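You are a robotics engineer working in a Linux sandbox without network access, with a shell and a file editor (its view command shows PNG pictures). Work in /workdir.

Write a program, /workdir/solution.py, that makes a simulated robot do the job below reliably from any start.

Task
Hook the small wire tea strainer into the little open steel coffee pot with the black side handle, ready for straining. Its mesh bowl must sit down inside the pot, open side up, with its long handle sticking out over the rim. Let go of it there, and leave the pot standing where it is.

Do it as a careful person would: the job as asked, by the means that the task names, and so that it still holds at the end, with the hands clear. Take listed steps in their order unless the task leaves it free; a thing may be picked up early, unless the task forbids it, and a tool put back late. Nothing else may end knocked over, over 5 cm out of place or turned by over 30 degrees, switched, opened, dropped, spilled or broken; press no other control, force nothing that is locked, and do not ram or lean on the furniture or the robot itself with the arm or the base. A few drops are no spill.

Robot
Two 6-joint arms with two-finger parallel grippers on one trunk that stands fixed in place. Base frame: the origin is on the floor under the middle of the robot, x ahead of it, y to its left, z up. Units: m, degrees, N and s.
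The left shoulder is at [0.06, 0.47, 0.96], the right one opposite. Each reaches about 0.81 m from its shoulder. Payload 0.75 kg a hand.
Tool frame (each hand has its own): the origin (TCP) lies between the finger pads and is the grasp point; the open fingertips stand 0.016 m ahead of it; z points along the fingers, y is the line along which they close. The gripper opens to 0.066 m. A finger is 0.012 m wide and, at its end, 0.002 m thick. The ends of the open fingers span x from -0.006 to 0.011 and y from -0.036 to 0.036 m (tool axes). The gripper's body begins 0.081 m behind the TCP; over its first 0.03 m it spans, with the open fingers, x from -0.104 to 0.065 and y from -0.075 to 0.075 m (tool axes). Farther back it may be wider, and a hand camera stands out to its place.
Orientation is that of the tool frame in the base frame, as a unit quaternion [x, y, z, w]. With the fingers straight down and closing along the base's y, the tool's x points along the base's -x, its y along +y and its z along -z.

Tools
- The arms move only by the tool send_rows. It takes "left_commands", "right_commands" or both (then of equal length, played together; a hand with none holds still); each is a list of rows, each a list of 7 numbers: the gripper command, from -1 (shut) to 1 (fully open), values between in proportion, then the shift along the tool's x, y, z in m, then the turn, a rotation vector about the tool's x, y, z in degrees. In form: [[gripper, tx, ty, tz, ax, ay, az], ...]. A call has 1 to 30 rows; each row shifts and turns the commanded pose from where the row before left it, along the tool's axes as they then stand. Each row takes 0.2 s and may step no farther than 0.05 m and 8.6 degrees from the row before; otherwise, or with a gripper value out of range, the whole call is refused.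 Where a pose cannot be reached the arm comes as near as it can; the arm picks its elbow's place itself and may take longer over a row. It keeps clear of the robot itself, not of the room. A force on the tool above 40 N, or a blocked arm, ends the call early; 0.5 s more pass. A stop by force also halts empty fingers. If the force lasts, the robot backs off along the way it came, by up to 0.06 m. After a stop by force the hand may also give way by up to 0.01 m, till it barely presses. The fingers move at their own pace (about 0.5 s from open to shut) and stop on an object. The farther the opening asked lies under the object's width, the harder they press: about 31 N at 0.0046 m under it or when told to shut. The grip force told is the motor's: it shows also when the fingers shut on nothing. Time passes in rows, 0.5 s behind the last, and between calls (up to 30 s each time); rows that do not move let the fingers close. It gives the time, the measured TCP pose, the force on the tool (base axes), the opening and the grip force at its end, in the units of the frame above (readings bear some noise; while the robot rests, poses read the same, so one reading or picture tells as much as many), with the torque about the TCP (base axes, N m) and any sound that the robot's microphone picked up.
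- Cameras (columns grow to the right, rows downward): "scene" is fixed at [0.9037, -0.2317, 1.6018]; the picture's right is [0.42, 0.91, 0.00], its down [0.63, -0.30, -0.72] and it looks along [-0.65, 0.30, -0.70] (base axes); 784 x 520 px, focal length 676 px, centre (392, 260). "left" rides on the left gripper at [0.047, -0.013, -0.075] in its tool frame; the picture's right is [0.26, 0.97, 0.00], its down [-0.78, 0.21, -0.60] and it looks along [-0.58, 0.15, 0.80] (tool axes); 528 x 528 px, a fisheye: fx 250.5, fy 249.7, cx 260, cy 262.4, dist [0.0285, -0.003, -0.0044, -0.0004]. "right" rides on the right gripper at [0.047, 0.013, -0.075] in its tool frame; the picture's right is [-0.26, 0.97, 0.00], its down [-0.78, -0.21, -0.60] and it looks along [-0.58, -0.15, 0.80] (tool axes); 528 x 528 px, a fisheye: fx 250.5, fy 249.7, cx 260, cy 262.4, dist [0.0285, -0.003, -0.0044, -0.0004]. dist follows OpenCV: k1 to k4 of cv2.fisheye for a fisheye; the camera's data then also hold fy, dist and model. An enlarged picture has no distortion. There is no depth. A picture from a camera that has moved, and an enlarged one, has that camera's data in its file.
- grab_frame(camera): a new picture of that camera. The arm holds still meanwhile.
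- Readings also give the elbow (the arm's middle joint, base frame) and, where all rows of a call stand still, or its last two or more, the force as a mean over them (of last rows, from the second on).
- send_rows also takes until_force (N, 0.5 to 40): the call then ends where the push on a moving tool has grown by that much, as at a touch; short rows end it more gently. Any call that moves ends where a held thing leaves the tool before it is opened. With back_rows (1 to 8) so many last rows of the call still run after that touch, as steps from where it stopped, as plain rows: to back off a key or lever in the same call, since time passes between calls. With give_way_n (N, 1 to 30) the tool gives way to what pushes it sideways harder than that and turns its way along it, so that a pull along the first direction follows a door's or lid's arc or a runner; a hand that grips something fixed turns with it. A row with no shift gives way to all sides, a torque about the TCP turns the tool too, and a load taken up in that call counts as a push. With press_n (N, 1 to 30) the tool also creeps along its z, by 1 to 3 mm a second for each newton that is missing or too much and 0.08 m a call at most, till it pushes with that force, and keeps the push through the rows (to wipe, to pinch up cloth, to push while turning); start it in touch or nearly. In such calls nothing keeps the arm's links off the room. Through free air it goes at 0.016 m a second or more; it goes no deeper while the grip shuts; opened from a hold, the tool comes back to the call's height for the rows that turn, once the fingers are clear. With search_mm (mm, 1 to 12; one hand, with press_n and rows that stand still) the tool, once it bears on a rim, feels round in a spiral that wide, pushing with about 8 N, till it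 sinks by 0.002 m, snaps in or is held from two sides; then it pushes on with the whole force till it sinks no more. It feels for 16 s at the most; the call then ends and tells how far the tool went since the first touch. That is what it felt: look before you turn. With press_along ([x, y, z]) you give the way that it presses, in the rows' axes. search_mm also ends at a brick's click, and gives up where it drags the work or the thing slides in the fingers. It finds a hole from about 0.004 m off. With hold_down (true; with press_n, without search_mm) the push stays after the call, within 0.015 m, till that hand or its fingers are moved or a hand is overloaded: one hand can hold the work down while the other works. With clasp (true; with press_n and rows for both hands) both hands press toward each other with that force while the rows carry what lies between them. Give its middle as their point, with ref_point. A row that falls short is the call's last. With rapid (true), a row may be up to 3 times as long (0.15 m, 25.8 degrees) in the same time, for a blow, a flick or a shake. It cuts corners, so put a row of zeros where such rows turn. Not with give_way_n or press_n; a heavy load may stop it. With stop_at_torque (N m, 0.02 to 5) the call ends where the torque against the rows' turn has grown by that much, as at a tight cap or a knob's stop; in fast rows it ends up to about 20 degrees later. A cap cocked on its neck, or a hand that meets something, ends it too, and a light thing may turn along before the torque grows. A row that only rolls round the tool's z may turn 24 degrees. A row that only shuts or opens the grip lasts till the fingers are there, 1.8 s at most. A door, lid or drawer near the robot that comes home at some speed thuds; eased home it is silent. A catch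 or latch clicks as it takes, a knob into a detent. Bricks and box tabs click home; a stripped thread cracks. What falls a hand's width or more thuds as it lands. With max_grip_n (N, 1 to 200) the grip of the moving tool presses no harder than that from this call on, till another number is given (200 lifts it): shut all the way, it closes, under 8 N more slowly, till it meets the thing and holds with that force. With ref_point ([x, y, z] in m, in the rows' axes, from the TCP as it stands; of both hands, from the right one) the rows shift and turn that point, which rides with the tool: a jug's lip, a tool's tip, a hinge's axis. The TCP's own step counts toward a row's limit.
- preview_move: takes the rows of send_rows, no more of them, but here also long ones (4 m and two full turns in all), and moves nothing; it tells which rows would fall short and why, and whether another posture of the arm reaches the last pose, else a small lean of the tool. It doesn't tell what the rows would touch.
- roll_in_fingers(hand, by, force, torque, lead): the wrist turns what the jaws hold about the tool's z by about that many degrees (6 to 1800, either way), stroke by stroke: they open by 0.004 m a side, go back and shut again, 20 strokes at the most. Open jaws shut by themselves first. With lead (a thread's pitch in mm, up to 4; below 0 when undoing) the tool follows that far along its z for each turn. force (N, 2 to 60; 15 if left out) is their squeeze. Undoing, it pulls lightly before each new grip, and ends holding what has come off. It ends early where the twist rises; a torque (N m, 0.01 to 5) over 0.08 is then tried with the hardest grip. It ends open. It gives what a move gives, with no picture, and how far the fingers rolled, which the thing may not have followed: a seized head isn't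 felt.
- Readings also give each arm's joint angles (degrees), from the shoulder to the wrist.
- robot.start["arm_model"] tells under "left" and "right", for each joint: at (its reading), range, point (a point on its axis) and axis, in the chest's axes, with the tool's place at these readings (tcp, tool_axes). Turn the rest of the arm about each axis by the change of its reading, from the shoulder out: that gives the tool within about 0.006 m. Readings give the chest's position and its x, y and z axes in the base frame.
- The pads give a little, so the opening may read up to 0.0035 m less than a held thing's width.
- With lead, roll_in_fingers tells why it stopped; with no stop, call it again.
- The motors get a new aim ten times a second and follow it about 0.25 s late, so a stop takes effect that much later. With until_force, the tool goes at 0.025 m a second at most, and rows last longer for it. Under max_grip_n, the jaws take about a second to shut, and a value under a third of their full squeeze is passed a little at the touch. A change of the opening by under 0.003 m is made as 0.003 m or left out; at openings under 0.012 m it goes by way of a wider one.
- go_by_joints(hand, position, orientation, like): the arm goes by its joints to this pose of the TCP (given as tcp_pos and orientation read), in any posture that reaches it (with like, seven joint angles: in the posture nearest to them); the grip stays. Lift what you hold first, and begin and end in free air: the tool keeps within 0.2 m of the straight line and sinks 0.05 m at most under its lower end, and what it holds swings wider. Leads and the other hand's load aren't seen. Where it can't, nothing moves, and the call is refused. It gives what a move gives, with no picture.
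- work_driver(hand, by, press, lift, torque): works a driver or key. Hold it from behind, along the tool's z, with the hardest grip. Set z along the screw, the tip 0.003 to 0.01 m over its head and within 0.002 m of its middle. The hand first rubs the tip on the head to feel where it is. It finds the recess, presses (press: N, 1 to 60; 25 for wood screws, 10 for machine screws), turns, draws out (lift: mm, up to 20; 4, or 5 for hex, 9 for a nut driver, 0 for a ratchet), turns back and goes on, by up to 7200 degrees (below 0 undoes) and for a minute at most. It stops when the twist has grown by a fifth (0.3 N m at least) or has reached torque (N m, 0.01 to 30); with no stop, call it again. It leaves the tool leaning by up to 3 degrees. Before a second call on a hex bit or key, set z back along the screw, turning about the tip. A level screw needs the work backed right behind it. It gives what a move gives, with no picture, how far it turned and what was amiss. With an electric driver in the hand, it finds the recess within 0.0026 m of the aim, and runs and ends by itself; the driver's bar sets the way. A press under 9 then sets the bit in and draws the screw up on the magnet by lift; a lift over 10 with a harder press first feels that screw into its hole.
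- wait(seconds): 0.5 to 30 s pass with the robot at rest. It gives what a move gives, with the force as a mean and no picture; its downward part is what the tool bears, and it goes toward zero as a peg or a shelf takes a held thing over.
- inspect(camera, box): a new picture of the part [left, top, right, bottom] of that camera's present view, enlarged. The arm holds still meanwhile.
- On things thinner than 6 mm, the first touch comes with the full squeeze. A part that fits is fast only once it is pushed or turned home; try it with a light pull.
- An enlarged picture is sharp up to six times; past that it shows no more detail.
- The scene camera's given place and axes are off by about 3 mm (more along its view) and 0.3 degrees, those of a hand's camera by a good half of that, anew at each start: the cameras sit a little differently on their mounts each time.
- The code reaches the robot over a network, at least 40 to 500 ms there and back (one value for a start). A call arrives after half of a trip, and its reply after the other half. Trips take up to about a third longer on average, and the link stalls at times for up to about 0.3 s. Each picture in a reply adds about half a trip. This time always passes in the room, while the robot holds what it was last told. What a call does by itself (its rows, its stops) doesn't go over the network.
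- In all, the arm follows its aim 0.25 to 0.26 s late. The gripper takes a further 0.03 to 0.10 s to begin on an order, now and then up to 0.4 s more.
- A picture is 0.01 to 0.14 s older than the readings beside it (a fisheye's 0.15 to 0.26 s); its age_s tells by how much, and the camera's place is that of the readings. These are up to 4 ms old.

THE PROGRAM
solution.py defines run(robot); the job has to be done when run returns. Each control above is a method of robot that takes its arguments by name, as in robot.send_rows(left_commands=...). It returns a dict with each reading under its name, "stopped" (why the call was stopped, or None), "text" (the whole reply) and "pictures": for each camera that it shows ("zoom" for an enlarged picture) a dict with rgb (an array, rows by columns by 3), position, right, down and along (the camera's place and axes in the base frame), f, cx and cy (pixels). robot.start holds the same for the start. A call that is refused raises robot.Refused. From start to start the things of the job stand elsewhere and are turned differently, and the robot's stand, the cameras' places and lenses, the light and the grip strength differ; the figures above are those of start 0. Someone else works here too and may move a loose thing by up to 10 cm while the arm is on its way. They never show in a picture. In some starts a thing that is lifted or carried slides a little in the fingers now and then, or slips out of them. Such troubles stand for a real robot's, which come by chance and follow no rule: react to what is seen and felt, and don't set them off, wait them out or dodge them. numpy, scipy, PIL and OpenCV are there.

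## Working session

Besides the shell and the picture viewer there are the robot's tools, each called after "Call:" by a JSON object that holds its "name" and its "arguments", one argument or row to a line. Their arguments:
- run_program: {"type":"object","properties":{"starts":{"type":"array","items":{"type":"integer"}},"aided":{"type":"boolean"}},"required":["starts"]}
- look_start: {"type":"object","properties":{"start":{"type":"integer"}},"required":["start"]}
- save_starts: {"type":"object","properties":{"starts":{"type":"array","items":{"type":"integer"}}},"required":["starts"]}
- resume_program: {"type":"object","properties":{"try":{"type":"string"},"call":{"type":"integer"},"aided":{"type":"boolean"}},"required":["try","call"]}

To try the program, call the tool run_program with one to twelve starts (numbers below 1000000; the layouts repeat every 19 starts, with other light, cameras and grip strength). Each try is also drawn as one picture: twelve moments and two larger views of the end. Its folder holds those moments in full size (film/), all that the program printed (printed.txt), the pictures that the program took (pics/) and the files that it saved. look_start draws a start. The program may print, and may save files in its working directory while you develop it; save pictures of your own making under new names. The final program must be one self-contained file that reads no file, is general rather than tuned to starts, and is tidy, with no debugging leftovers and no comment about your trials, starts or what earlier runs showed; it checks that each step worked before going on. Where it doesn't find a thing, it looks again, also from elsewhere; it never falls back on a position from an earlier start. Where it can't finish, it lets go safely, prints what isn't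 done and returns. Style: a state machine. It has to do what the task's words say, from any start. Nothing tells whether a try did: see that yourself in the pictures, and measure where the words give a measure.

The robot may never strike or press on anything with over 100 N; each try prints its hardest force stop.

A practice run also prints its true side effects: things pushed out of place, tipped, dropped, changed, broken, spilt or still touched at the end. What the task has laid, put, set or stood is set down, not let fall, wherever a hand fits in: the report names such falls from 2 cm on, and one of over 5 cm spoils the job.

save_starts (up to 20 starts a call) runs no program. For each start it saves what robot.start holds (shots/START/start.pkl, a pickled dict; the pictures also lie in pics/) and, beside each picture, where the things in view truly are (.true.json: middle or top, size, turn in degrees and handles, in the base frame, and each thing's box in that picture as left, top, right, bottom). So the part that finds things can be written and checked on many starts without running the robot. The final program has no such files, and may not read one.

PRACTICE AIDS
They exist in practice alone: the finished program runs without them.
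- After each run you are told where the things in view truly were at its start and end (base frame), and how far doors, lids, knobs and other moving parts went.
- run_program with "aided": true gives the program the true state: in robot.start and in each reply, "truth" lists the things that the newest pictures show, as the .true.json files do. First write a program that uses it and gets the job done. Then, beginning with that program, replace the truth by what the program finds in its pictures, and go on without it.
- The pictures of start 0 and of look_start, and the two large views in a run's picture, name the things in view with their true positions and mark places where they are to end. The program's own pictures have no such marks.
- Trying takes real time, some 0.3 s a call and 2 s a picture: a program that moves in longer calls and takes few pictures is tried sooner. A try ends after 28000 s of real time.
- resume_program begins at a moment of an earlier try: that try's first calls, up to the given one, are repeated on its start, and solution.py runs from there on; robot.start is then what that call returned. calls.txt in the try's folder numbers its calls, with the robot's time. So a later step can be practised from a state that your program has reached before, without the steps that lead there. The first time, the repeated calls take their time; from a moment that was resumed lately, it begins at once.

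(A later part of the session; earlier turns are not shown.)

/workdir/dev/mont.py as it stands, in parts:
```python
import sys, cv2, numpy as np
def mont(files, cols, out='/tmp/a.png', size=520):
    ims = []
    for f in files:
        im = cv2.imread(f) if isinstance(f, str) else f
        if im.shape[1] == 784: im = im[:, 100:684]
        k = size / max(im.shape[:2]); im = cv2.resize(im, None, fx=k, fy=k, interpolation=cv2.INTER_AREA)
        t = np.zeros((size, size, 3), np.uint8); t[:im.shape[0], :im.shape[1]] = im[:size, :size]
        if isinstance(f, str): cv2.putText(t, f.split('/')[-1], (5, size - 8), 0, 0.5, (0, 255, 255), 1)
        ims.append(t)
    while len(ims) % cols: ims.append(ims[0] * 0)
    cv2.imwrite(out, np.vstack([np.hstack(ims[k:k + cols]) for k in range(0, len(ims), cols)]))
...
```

View /workdir/runs/037_start8012/film.png

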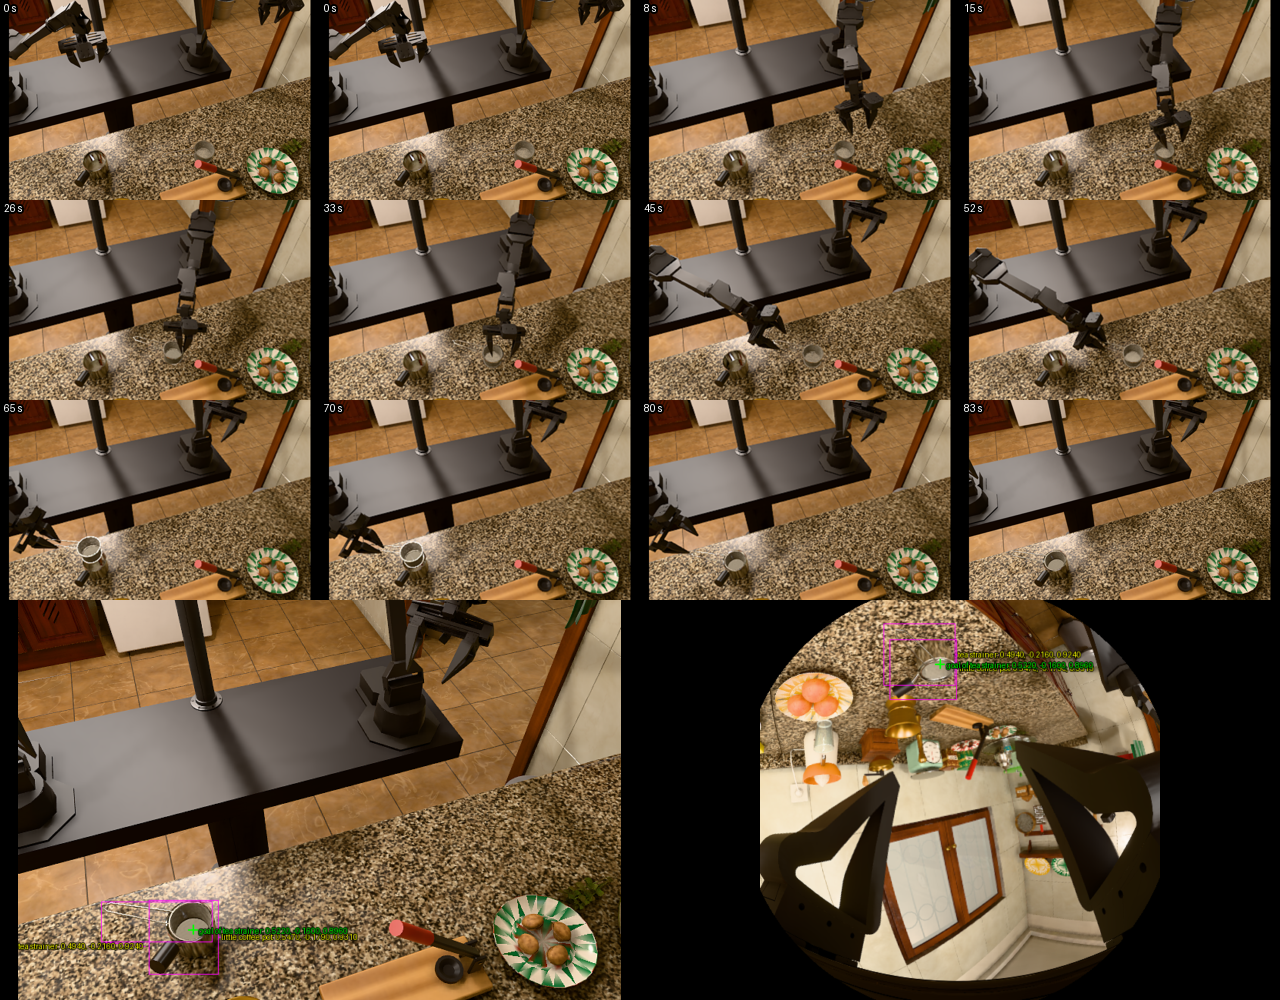

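Call:
{"name": "run_program", "arguments": {
  "starts": [8015,8016,8017,8018,8019,8020,8021,91244,190013,380006,570009,760008]
}}

```text
start 8015: the program ran to its end; ended at 59 s after 41 calls; force stops 0; side effects: none; picture: runs/038_start8015/film.png
truly, at the start (base frame, m): tea strainer middle [0.486, 0.135, 0.906], turned 79.0 degrees; coffee pot top [0.586, -0.045, 0.884], turned -85.0 degrees; little coffee pot middle [0.589, -0.076, 0.931], turned -85.0 degrees
truly, at the end (base frame, m): tea strainer middle [0.551, 0.008, 0.924], turned 124.0 degrees; coffee pot top [0.586, -0.045, 0.884], turned -85.0 degrees; nutcracker lever middle [0.74, 0.184, 1.054], turned to -49.9 degrees (shut -50.0, open 18.0)
truly, parts that move: nutcracker lever turns from -50 (shut) to 18 (open) degrees: -49.9 at the start, -49.9 to -49.9 on the way, -49.9 at the end; cutlery drawer slides from 0 (shut) to 350 (open) mm: 0 at the start, 0 to 0 on the way, 0 at the end; spoon drawer slides from 0 (shut) to 350 (open) mm: 0 at the start, 0 to 0 on the way, 0 at the end
Done: the strainer sits in the pot.

start 8016: the program ran to its end; ended at 47 s after 44 calls; force stops 0; side effects: none; picture: runs/038_start8016/film.png
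truly, at the start (base frame, m): tea strainer middle [0.536, 0.147, 0.906], turned -146.0 degrees; coffee pot top [0.543, -0.104, 0.884], turned 86.0 degrees; little coffee pot middle [0.545, -0.073, 0.931], turned 86.0 degrees
truly, at the end (base frame, m): tea strainer middle [0.489, -0.07, 0.923], turned 148.0 degrees; coffee pot top [0.543, -0.104, 0.884], turned 86.0 degrees; nutcracker lever middle [0.74, 0.234, 1.054], turned to -49.9 degrees (shut -50.0, open 18.0); little coffee pot middle [0.545, -0.073, 0.931], turned 86.0 degrees
truly, parts that move: nutcracker lever turns from -50 (shut) to 18 (open) degrees: -49.9 at the start, -49.9 to -49.9 on the way, -49.9 at the end; cutlery drawer slides from 0 (shut) to 350 (open) mm: 0 at the start, 0 to 0 on the way, 0 at the end
Done: the strainer sits in the pot.

start 8017: the program ran to its end; ended at 54 s after 44 calls; force stops 0; side effects: none; picture: runs/038_start8017/film.png
truly, at the start (base frame, m): tea strainer middle [0.591, 0.215, 0.906], turned 108.0 degrees; little coffee pot middle [0.573, -0.04, 0.931], turned -40.0 degrees
truly, at the end (base frame, m): tea strainer middle [0.517, 0.034, 0.923], turned 119.0 degrees; coffee pot top [0.549, -0.02, 0.884], turned -40.0 degrees; nutcracker lever middle [0.74, 0.184, 1.054], turned to -49.9 degrees (shut -50.0, open 18.0)
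truly, parts that move: nutcracker lever turns from -50 (shut) to 18 (open) degrees: -49.9 at the start, -49.9 to -49.9 on the way, -49.9 at the end; cutlery drawer slides from 0 (shut) to 350 (open) mm: 0 at the start, 0 to 0 on the way, 0 at the end; spoon drawer slides from 0 (shut) to 350 (open) mm: 0 at the start, 0 to 0 on the way, 0 at the end
Done: the strainer sits in the pot.

start 8018: the program ran to its end; ended at 62 s after 44 calls; force stops 0; side effects: none; picture: runs/038_start8018/film.png
truly, at the start (base frame, m): tea strainer middle [0.515, 0.118, 0.906], turned 155.0 degrees; coffee pot top [0.481, -0.117, 0.884], turned 86.0 degrees; little coffee pot middle [0.483, -0.086, 0.931], turned 86.0 degrees
truly, at the end (base frame, m): tea strainer middle [0.433, -0.075, 0.923], turned 139.0 degrees; coffee pot top [0.481, -0.117, 0.884], turned 86.0 degrees; little coffee pot middle [0.483, -0.086, 0.931], turned 86.0 degrees
truly, parts that move: nutcracker lever turns from -50 (shut) to 18 (open) degrees: -49.9 at the start, -49.9 to -49.9 on the way, -49.9 at the end; cutlery drawer slides from 0 (shut) to 350 (open) mm: 0 at the start, 0 to 0 on the way, 0 at the end; spoon drawer slides from 0 (shut) to 350 (open) mm: 0 at the start, 0 to 0 on the way, 0 at the end
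Done: the strainer sits in the pot.

start 8019: the program ran to its end; ended at 50 s after 45 calls; force stops 0; side effects: none; picture: runs/038_start8019/film.png
truly, at the start (base frame, m): tea strainer middle [0.44, 0.303, 0.906], turned 95.0 degrees; coffee pot top [0.437, 0.039, 0.884], turned -2.0 degrees; little coffee pot middle [0.468, 0.038, 0.931], turned -2.0 degrees
truly, at the end (base frame, m): tea strainer middle [0.431, 0.102, 0.923], turned 96.0 degrees; coffee pot top [0.437, 0.039, 0.884], turned -2.0 degrees; nutcracker lever middle [0.74, 0.234, 1.054], turned to -49.9 degrees (shut -50.0, open 18.0); little coffee pot middle [0.468, 0.038, 0.931], turned -2.0 degrees
truly, parts that move: nutcracker lever turns from -50 (shut) to 18 (open) degrees: -49.9 at the start, -49.9 to -49.9 on the way, -49.9 at the end; cutlery drawer slides from 0 (shut) to 350 (open) mm: 0 at the start, 0 to 0 on the way, 0 at the end; spoon drawer slides from 0 (shut) to 350 (open) mm: 0 at the start, 0 to 0 on the way, 0 at the end
Done: the strainer sits in the pot.

start 8020: the program ran to its end; ended at 84 s after 74 calls; force stops 0; side effects: none; picture: runs/038_start8020/film.png
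truly, at the start (base frame, m): tea strainer middle [0.528, 0.109, 0.906], turned 154.0 degrees; coffee pot top [0.512, -0.153, 0.884], turned 105.0 degrees; little coffee pot middle [0.504, -0.123, 0.931], turned 105.0 degrees
truly, at the end (base frame, m): tea strainer middle [0.449, -0.154, 0.924], turned -180.0 degrees; coffee pot top [0.512, -0.153, 0.884], turned 105.0 degrees; little coffee pot middle [0.504, -0.123, 0.931], turned 105.0 degrees; nutcracker lever middle [0.74, 0.184, 1.054], turned to -49.9 degrees (shut -50.0, open 18.0)
truly, parts that move: nutcracker lever turns from -50 (shut) to 18 (open) degrees: -49.9 at the start, -49.9 to -49.9 on the way, -49.9 at the end; cutlery drawer slides from 0 (shut) to 350 (open) mm: 0 at the start, 0 to 0 on the way, 0 at the end; spoon drawer slides from 0 (shut) to 350 (open) mm: 0 at the start, 0 to 0 on the way, 0 at the end
Done: the strainer sits in the pot.

start 8021: the program ran to its end; ended at 45 s after 45 calls; force stops 0; side effects: none; picture: runs/038_start8021/film.png
truly, at the start (base frame, m): tea strainer middle [0.575, 0.14, 0.906], turned 141.0 degrees; coffee pot top [0.438, -0.034, 0.884], turned -95.0 degrees; little coffee pot middle [0.435, -0.065, 0.931], turned -95.0 degrees
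truly, at the end (base frame, m): tea strainer middle [0.385, 0.001, 0.924], turned 147.0 degrees; coffee pot top [0.438, -0.034, 0.884], turned -95.0 degrees; little coffee pot middle [0.435, -0.065, 0.931], turned -95.0 degrees; nutcracker lever middle [0.74, 0.184, 1.054], turned to -49.9 degrees (shut -50.0, open 18.0)
truly, parts that move: nutcracker lever turns from -50 (shut) to 18 (open) degrees: -49.9 at the start, -49.9 to -49.9 on the way, -49.9 at the end; cutlery drawer slides from 0 (shut) to 350 (open) mm: 0 at the start, 0 to 0 on the way, 0 at the end; spoon drawer slides from 0 (shut) to 350 (open) mm: 0 at the start, 0 to 0 on the way, 0 at the end
Done: the strainer sits in the pot.

start 91244: the program ran to its end; ended at 95 s after 76 calls; force stops 0; side effects: none; picture: runs/038_start91244/film.png
truly, at the start (base frame, m): tea strainer middle [0.511, 0.163, 0.906], turned 20.0 degrees; coffee pot top [0.441, -0.041, 0.884], turned -92.0 degrees; little coffee pot middle [0.44, -0.072, 0.931], turned -92.0 degrees
truly, at the end (base frame, m): tea strainer middle [0.442, 0.023, 0.922], turned 89.0 degrees; coffee pot top [0.441, -0.041, 0.884], turned -92.0 degrees; little coffee pot middle [0.44, -0.072, 0.931], turned -92.0 degrees; nutcracker lever middle [0.74, 0.184, 1.054], turned to -49.9 degrees (shut -50.0, open 18.0)
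truly, parts that move: nutcracker lever turns from -50 (shut) to 18 (open) degrees: -49.9 at the start, -49.9 to -49.9 on the way, -49.9 at the end; cutlery drawer slides from 0 (shut) to 350 (open) mm: 0 at the start, 0 to 0 on the way, 0 at the end; spoon drawer slides from 0 (shut) to 350 (open) mm: 0 at the start, 0 to 0 on the way, 0 at the end
Done: the strainer sits in the pot.

start 190013: the program ran to its end; ended at 83 s after 78 calls; force stops 0; side effects: none; picture: runs/038_start190013/film.png
truly, at the start (base frame, m): tea strainer middle [0.595, 0.164, 0.906], turned -100.0 degrees; little coffee pot middle [0.547, -0.18, 0.931], turned -36.0 degrees
truly, at the end (base frame, m): tea strainer middle [0.491, -0.217, 0.923], turned -118.0 degrees; coffee pot top [0.521, -0.161, 0.884], turned -36.0 degrees; little coffee pot middle [0.547, -0.18, 0.931], turned -36.0 degrees
truly, parts that move: nutcracker lever turns from -50 (shut) to 18 (open) degrees: -49.9 at the start, -49.9 to -49.9 on the way, -49.9 at the end; cutlery drawer slides from 0 (shut) to 350 (open) mm: 0 at the start, 0 to 0 on the way, 0 at the end; spoon drawer slides from 0 (shut) to 350 (open) mm: 0 at the start, 0 to 0 on the way, 0 at the end; scale needle turns from 0 (shut) to 360 (open) degrees: -0 at the start, -0 to -0 on the way, -0 at the end
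Done: the strainer sits in the pot.

start 380006: the program ran to its end; ended at 80 s after 73 calls; force stops 0; side effects: none; picture: runs/038_start380006/film.png
truly, at the start (base frame, m): tea strainer middle [0.511, 0.163, 0.906], turned 20.0 degrees; coffee pot top [0.441, -0.041, 0.884], turned -92.0 degrees; little coffee pot middle [0.44, -0.072, 0.931], turned -92.0 degrees
truly, at the end (base frame, m): tea strainer middle [0.442, 0.023, 0.923], turned 90.0 degrees; coffee pot top [0.441, -0.041, 0.884], turned -92.0 degrees; little coffee pot middle [0.44, -0.072, 0.931], turned -92.0 degrees
truly, parts that move: nutcracker lever turns from -50 (shut) to 18 (open) degrees: -49.9 at the start, -49.9 to -49.9 on the way, -49.9 at the end; cutlery drawer slides from 0 (shut) to 350 (open) mm: 0 at the start, 0 to 0 on the way, 0 at the end; spoon drawer slides from 0 (shut) to 350 (open) mm: 0 at the start, 0 to 0 on the way, 0 at the end
Done: the strainer sits in the pot.

start 570009: the program ran to its end; ended at 79 s after 70 calls; force stops 0; side effects: none; picture: runs/038_start570009/film.png
truly, at the start (base frame, m): tea strainer middle [0.625, 0.174, 0.906], turned 76.0 degrees; coffee pot top [0.528, -0.045, 0.884], turned -162.0 degrees
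truly, at the end (base frame, m): tea strainer middle [0.498, 0.01, 0.924], turned 120.0 degrees; coffee pot top [0.528, -0.045, 0.884], turned -162.0 degrees; little coffee pot middle [0.498, -0.054, 0.931], turned -162.0 degrees
truly, parts that move: nutcracker lever turns from -50 (shut) to 18 (open) degrees: -49.9 at the start, -49.9 to -49.9 on the way, -49.9 at the end; cutlery drawer slides from 0 (shut) to 350 (open) mm: 0 at the start, 0 to 0 on the way, 0 at the end; spoon drawer slides from 0 (shut) to 350 (open) mm: 0 at the start, 0 to 0 on the way, 0 at the end
Done: the strainer sits in the pot.

start 760008: the program ran to its end; ended at 53 s after 53 calls; force stops 0; side effects: none; picture: runs/038_start760008/film.png
truly, at the start (base frame, m): tea strainer middle [0.525, 0.358, 0.906], turned 161.0 degrees; little coffee pot middle [0.561, -0.175, 0.931], turned -99.0 degrees
truly, at the end (base frame, m): tea strainer middle [0.535, -0.089, 0.923], turned 120.0 degrees; coffee pot top [0.566, -0.144, 0.884], turned -99.0 degrees; little coffee pot middle [0.561, -0.175, 0.931], turned -99.0 degrees; nutcracker lever middle [0.74, 0.234, 1.054], turned to -49.9 degrees (shut -50.0, open 18.0)
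truly, parts that move: nutcracker lever turns from -50 (shut) to 18 (open) degrees: -49.9 at the start, -49.9 to -49.9 on the way, -49.9 at the end; cutlery drawer slides from 0 (shut) to 350 (open) mm: 0 at the start, 0 to 0 on the way, 0 at the end; spoon drawer slides from 0 (shut) to 350 (open) mm: 0 at the start, 0 to 0 on the way, 0 at the end
Done: the strainer sits in the pot.
```

```bash
cd /workdir; python - <<'E'
import glob, json, cv2, numpy as np
tiles = []
for d in sorted(glob.glob('runs/03[78]_start*')):
    best = None
    for j in sorted(glob.glob(d + '/pics/*_zoom.json'))[::-1]:
        im = cv2.imread(j[:-5] + '.png')
        if im.shape[1] == 784: best = im; break
    t = cv2.resize(best, (330, 219), interpolation=cv2.INTER_AREA)
    cv2.putText(t, d.split('start')[1], (4, 16), 0, 0.55, (0, 255, 255), 2); tiles.append(t)
cv2.imwrite('/tmp/a.png', np.vstack([np.hstack(tiles[k:k + 6]) for k in range(0, 24, 6)]))
E
cat runs/03[78]_start*/printed.txt | sort | uniq -c; cmp solution.py dev/sol.py && cmp solution.py runs/038_start8015/solution.py && echo same; grep -nE "open\(|import (os|sys|pickle)|truth|debug|TODO|trial" solution.py
```

```text
     24 Done: the strainer sits in the pot.
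same
```

View /tmp/a.png

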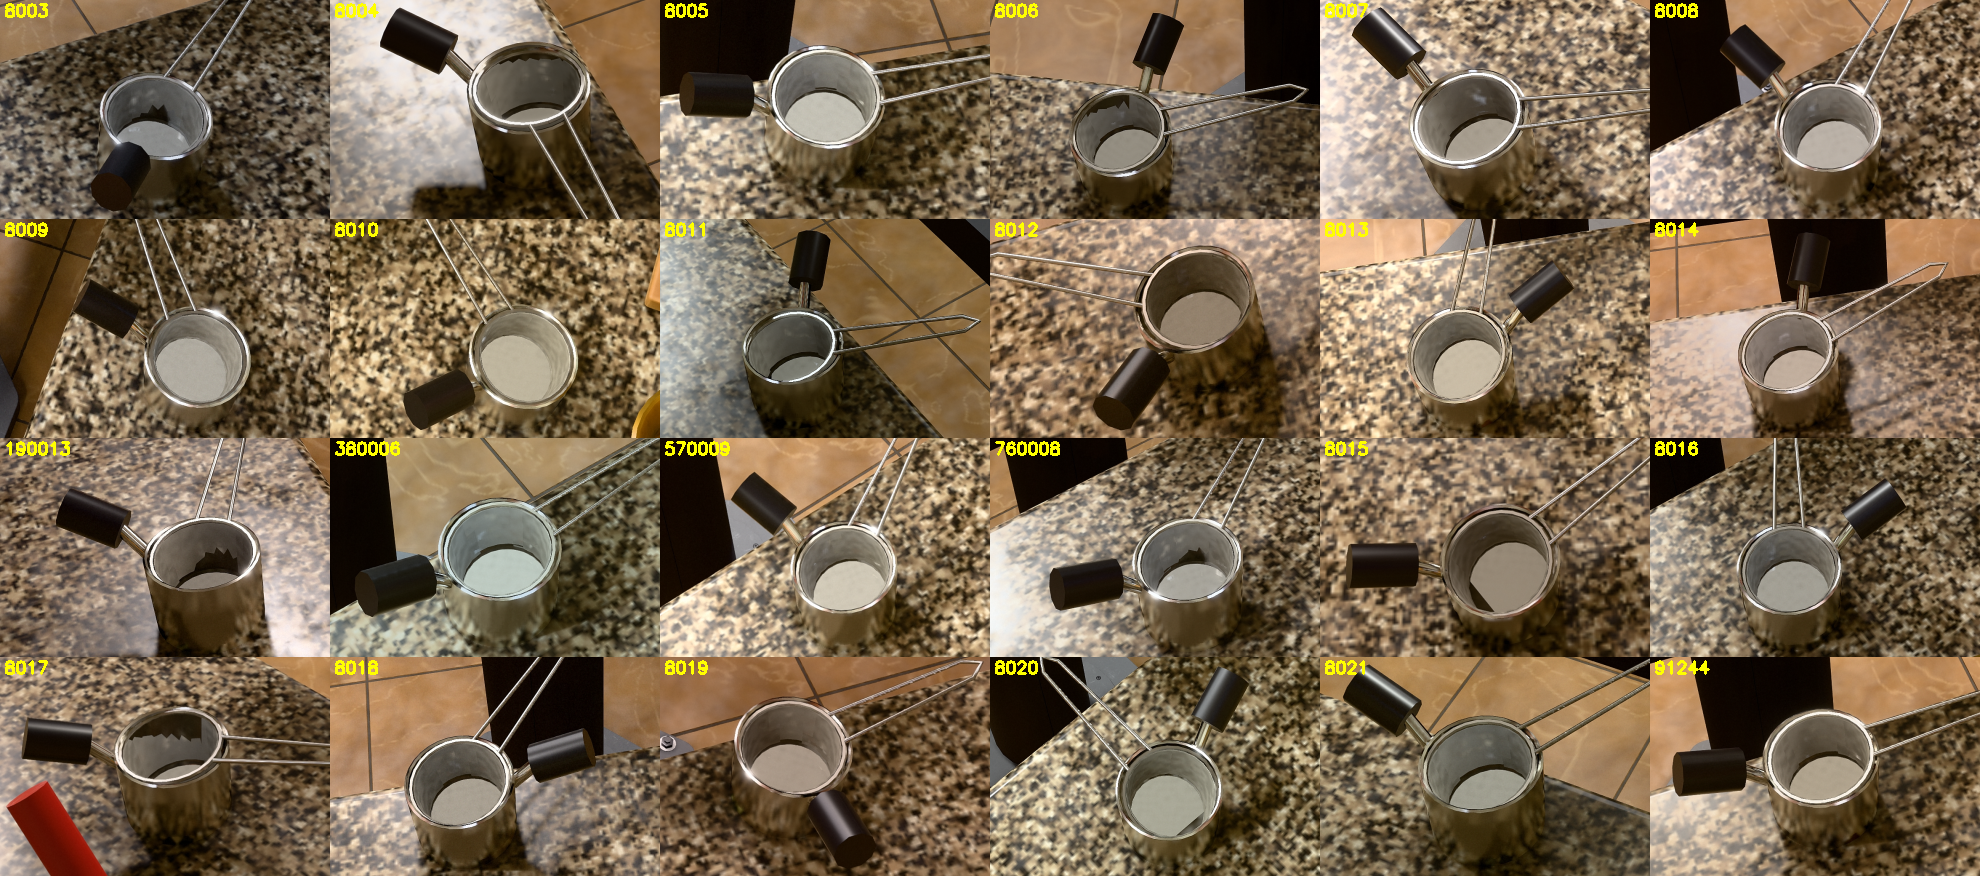

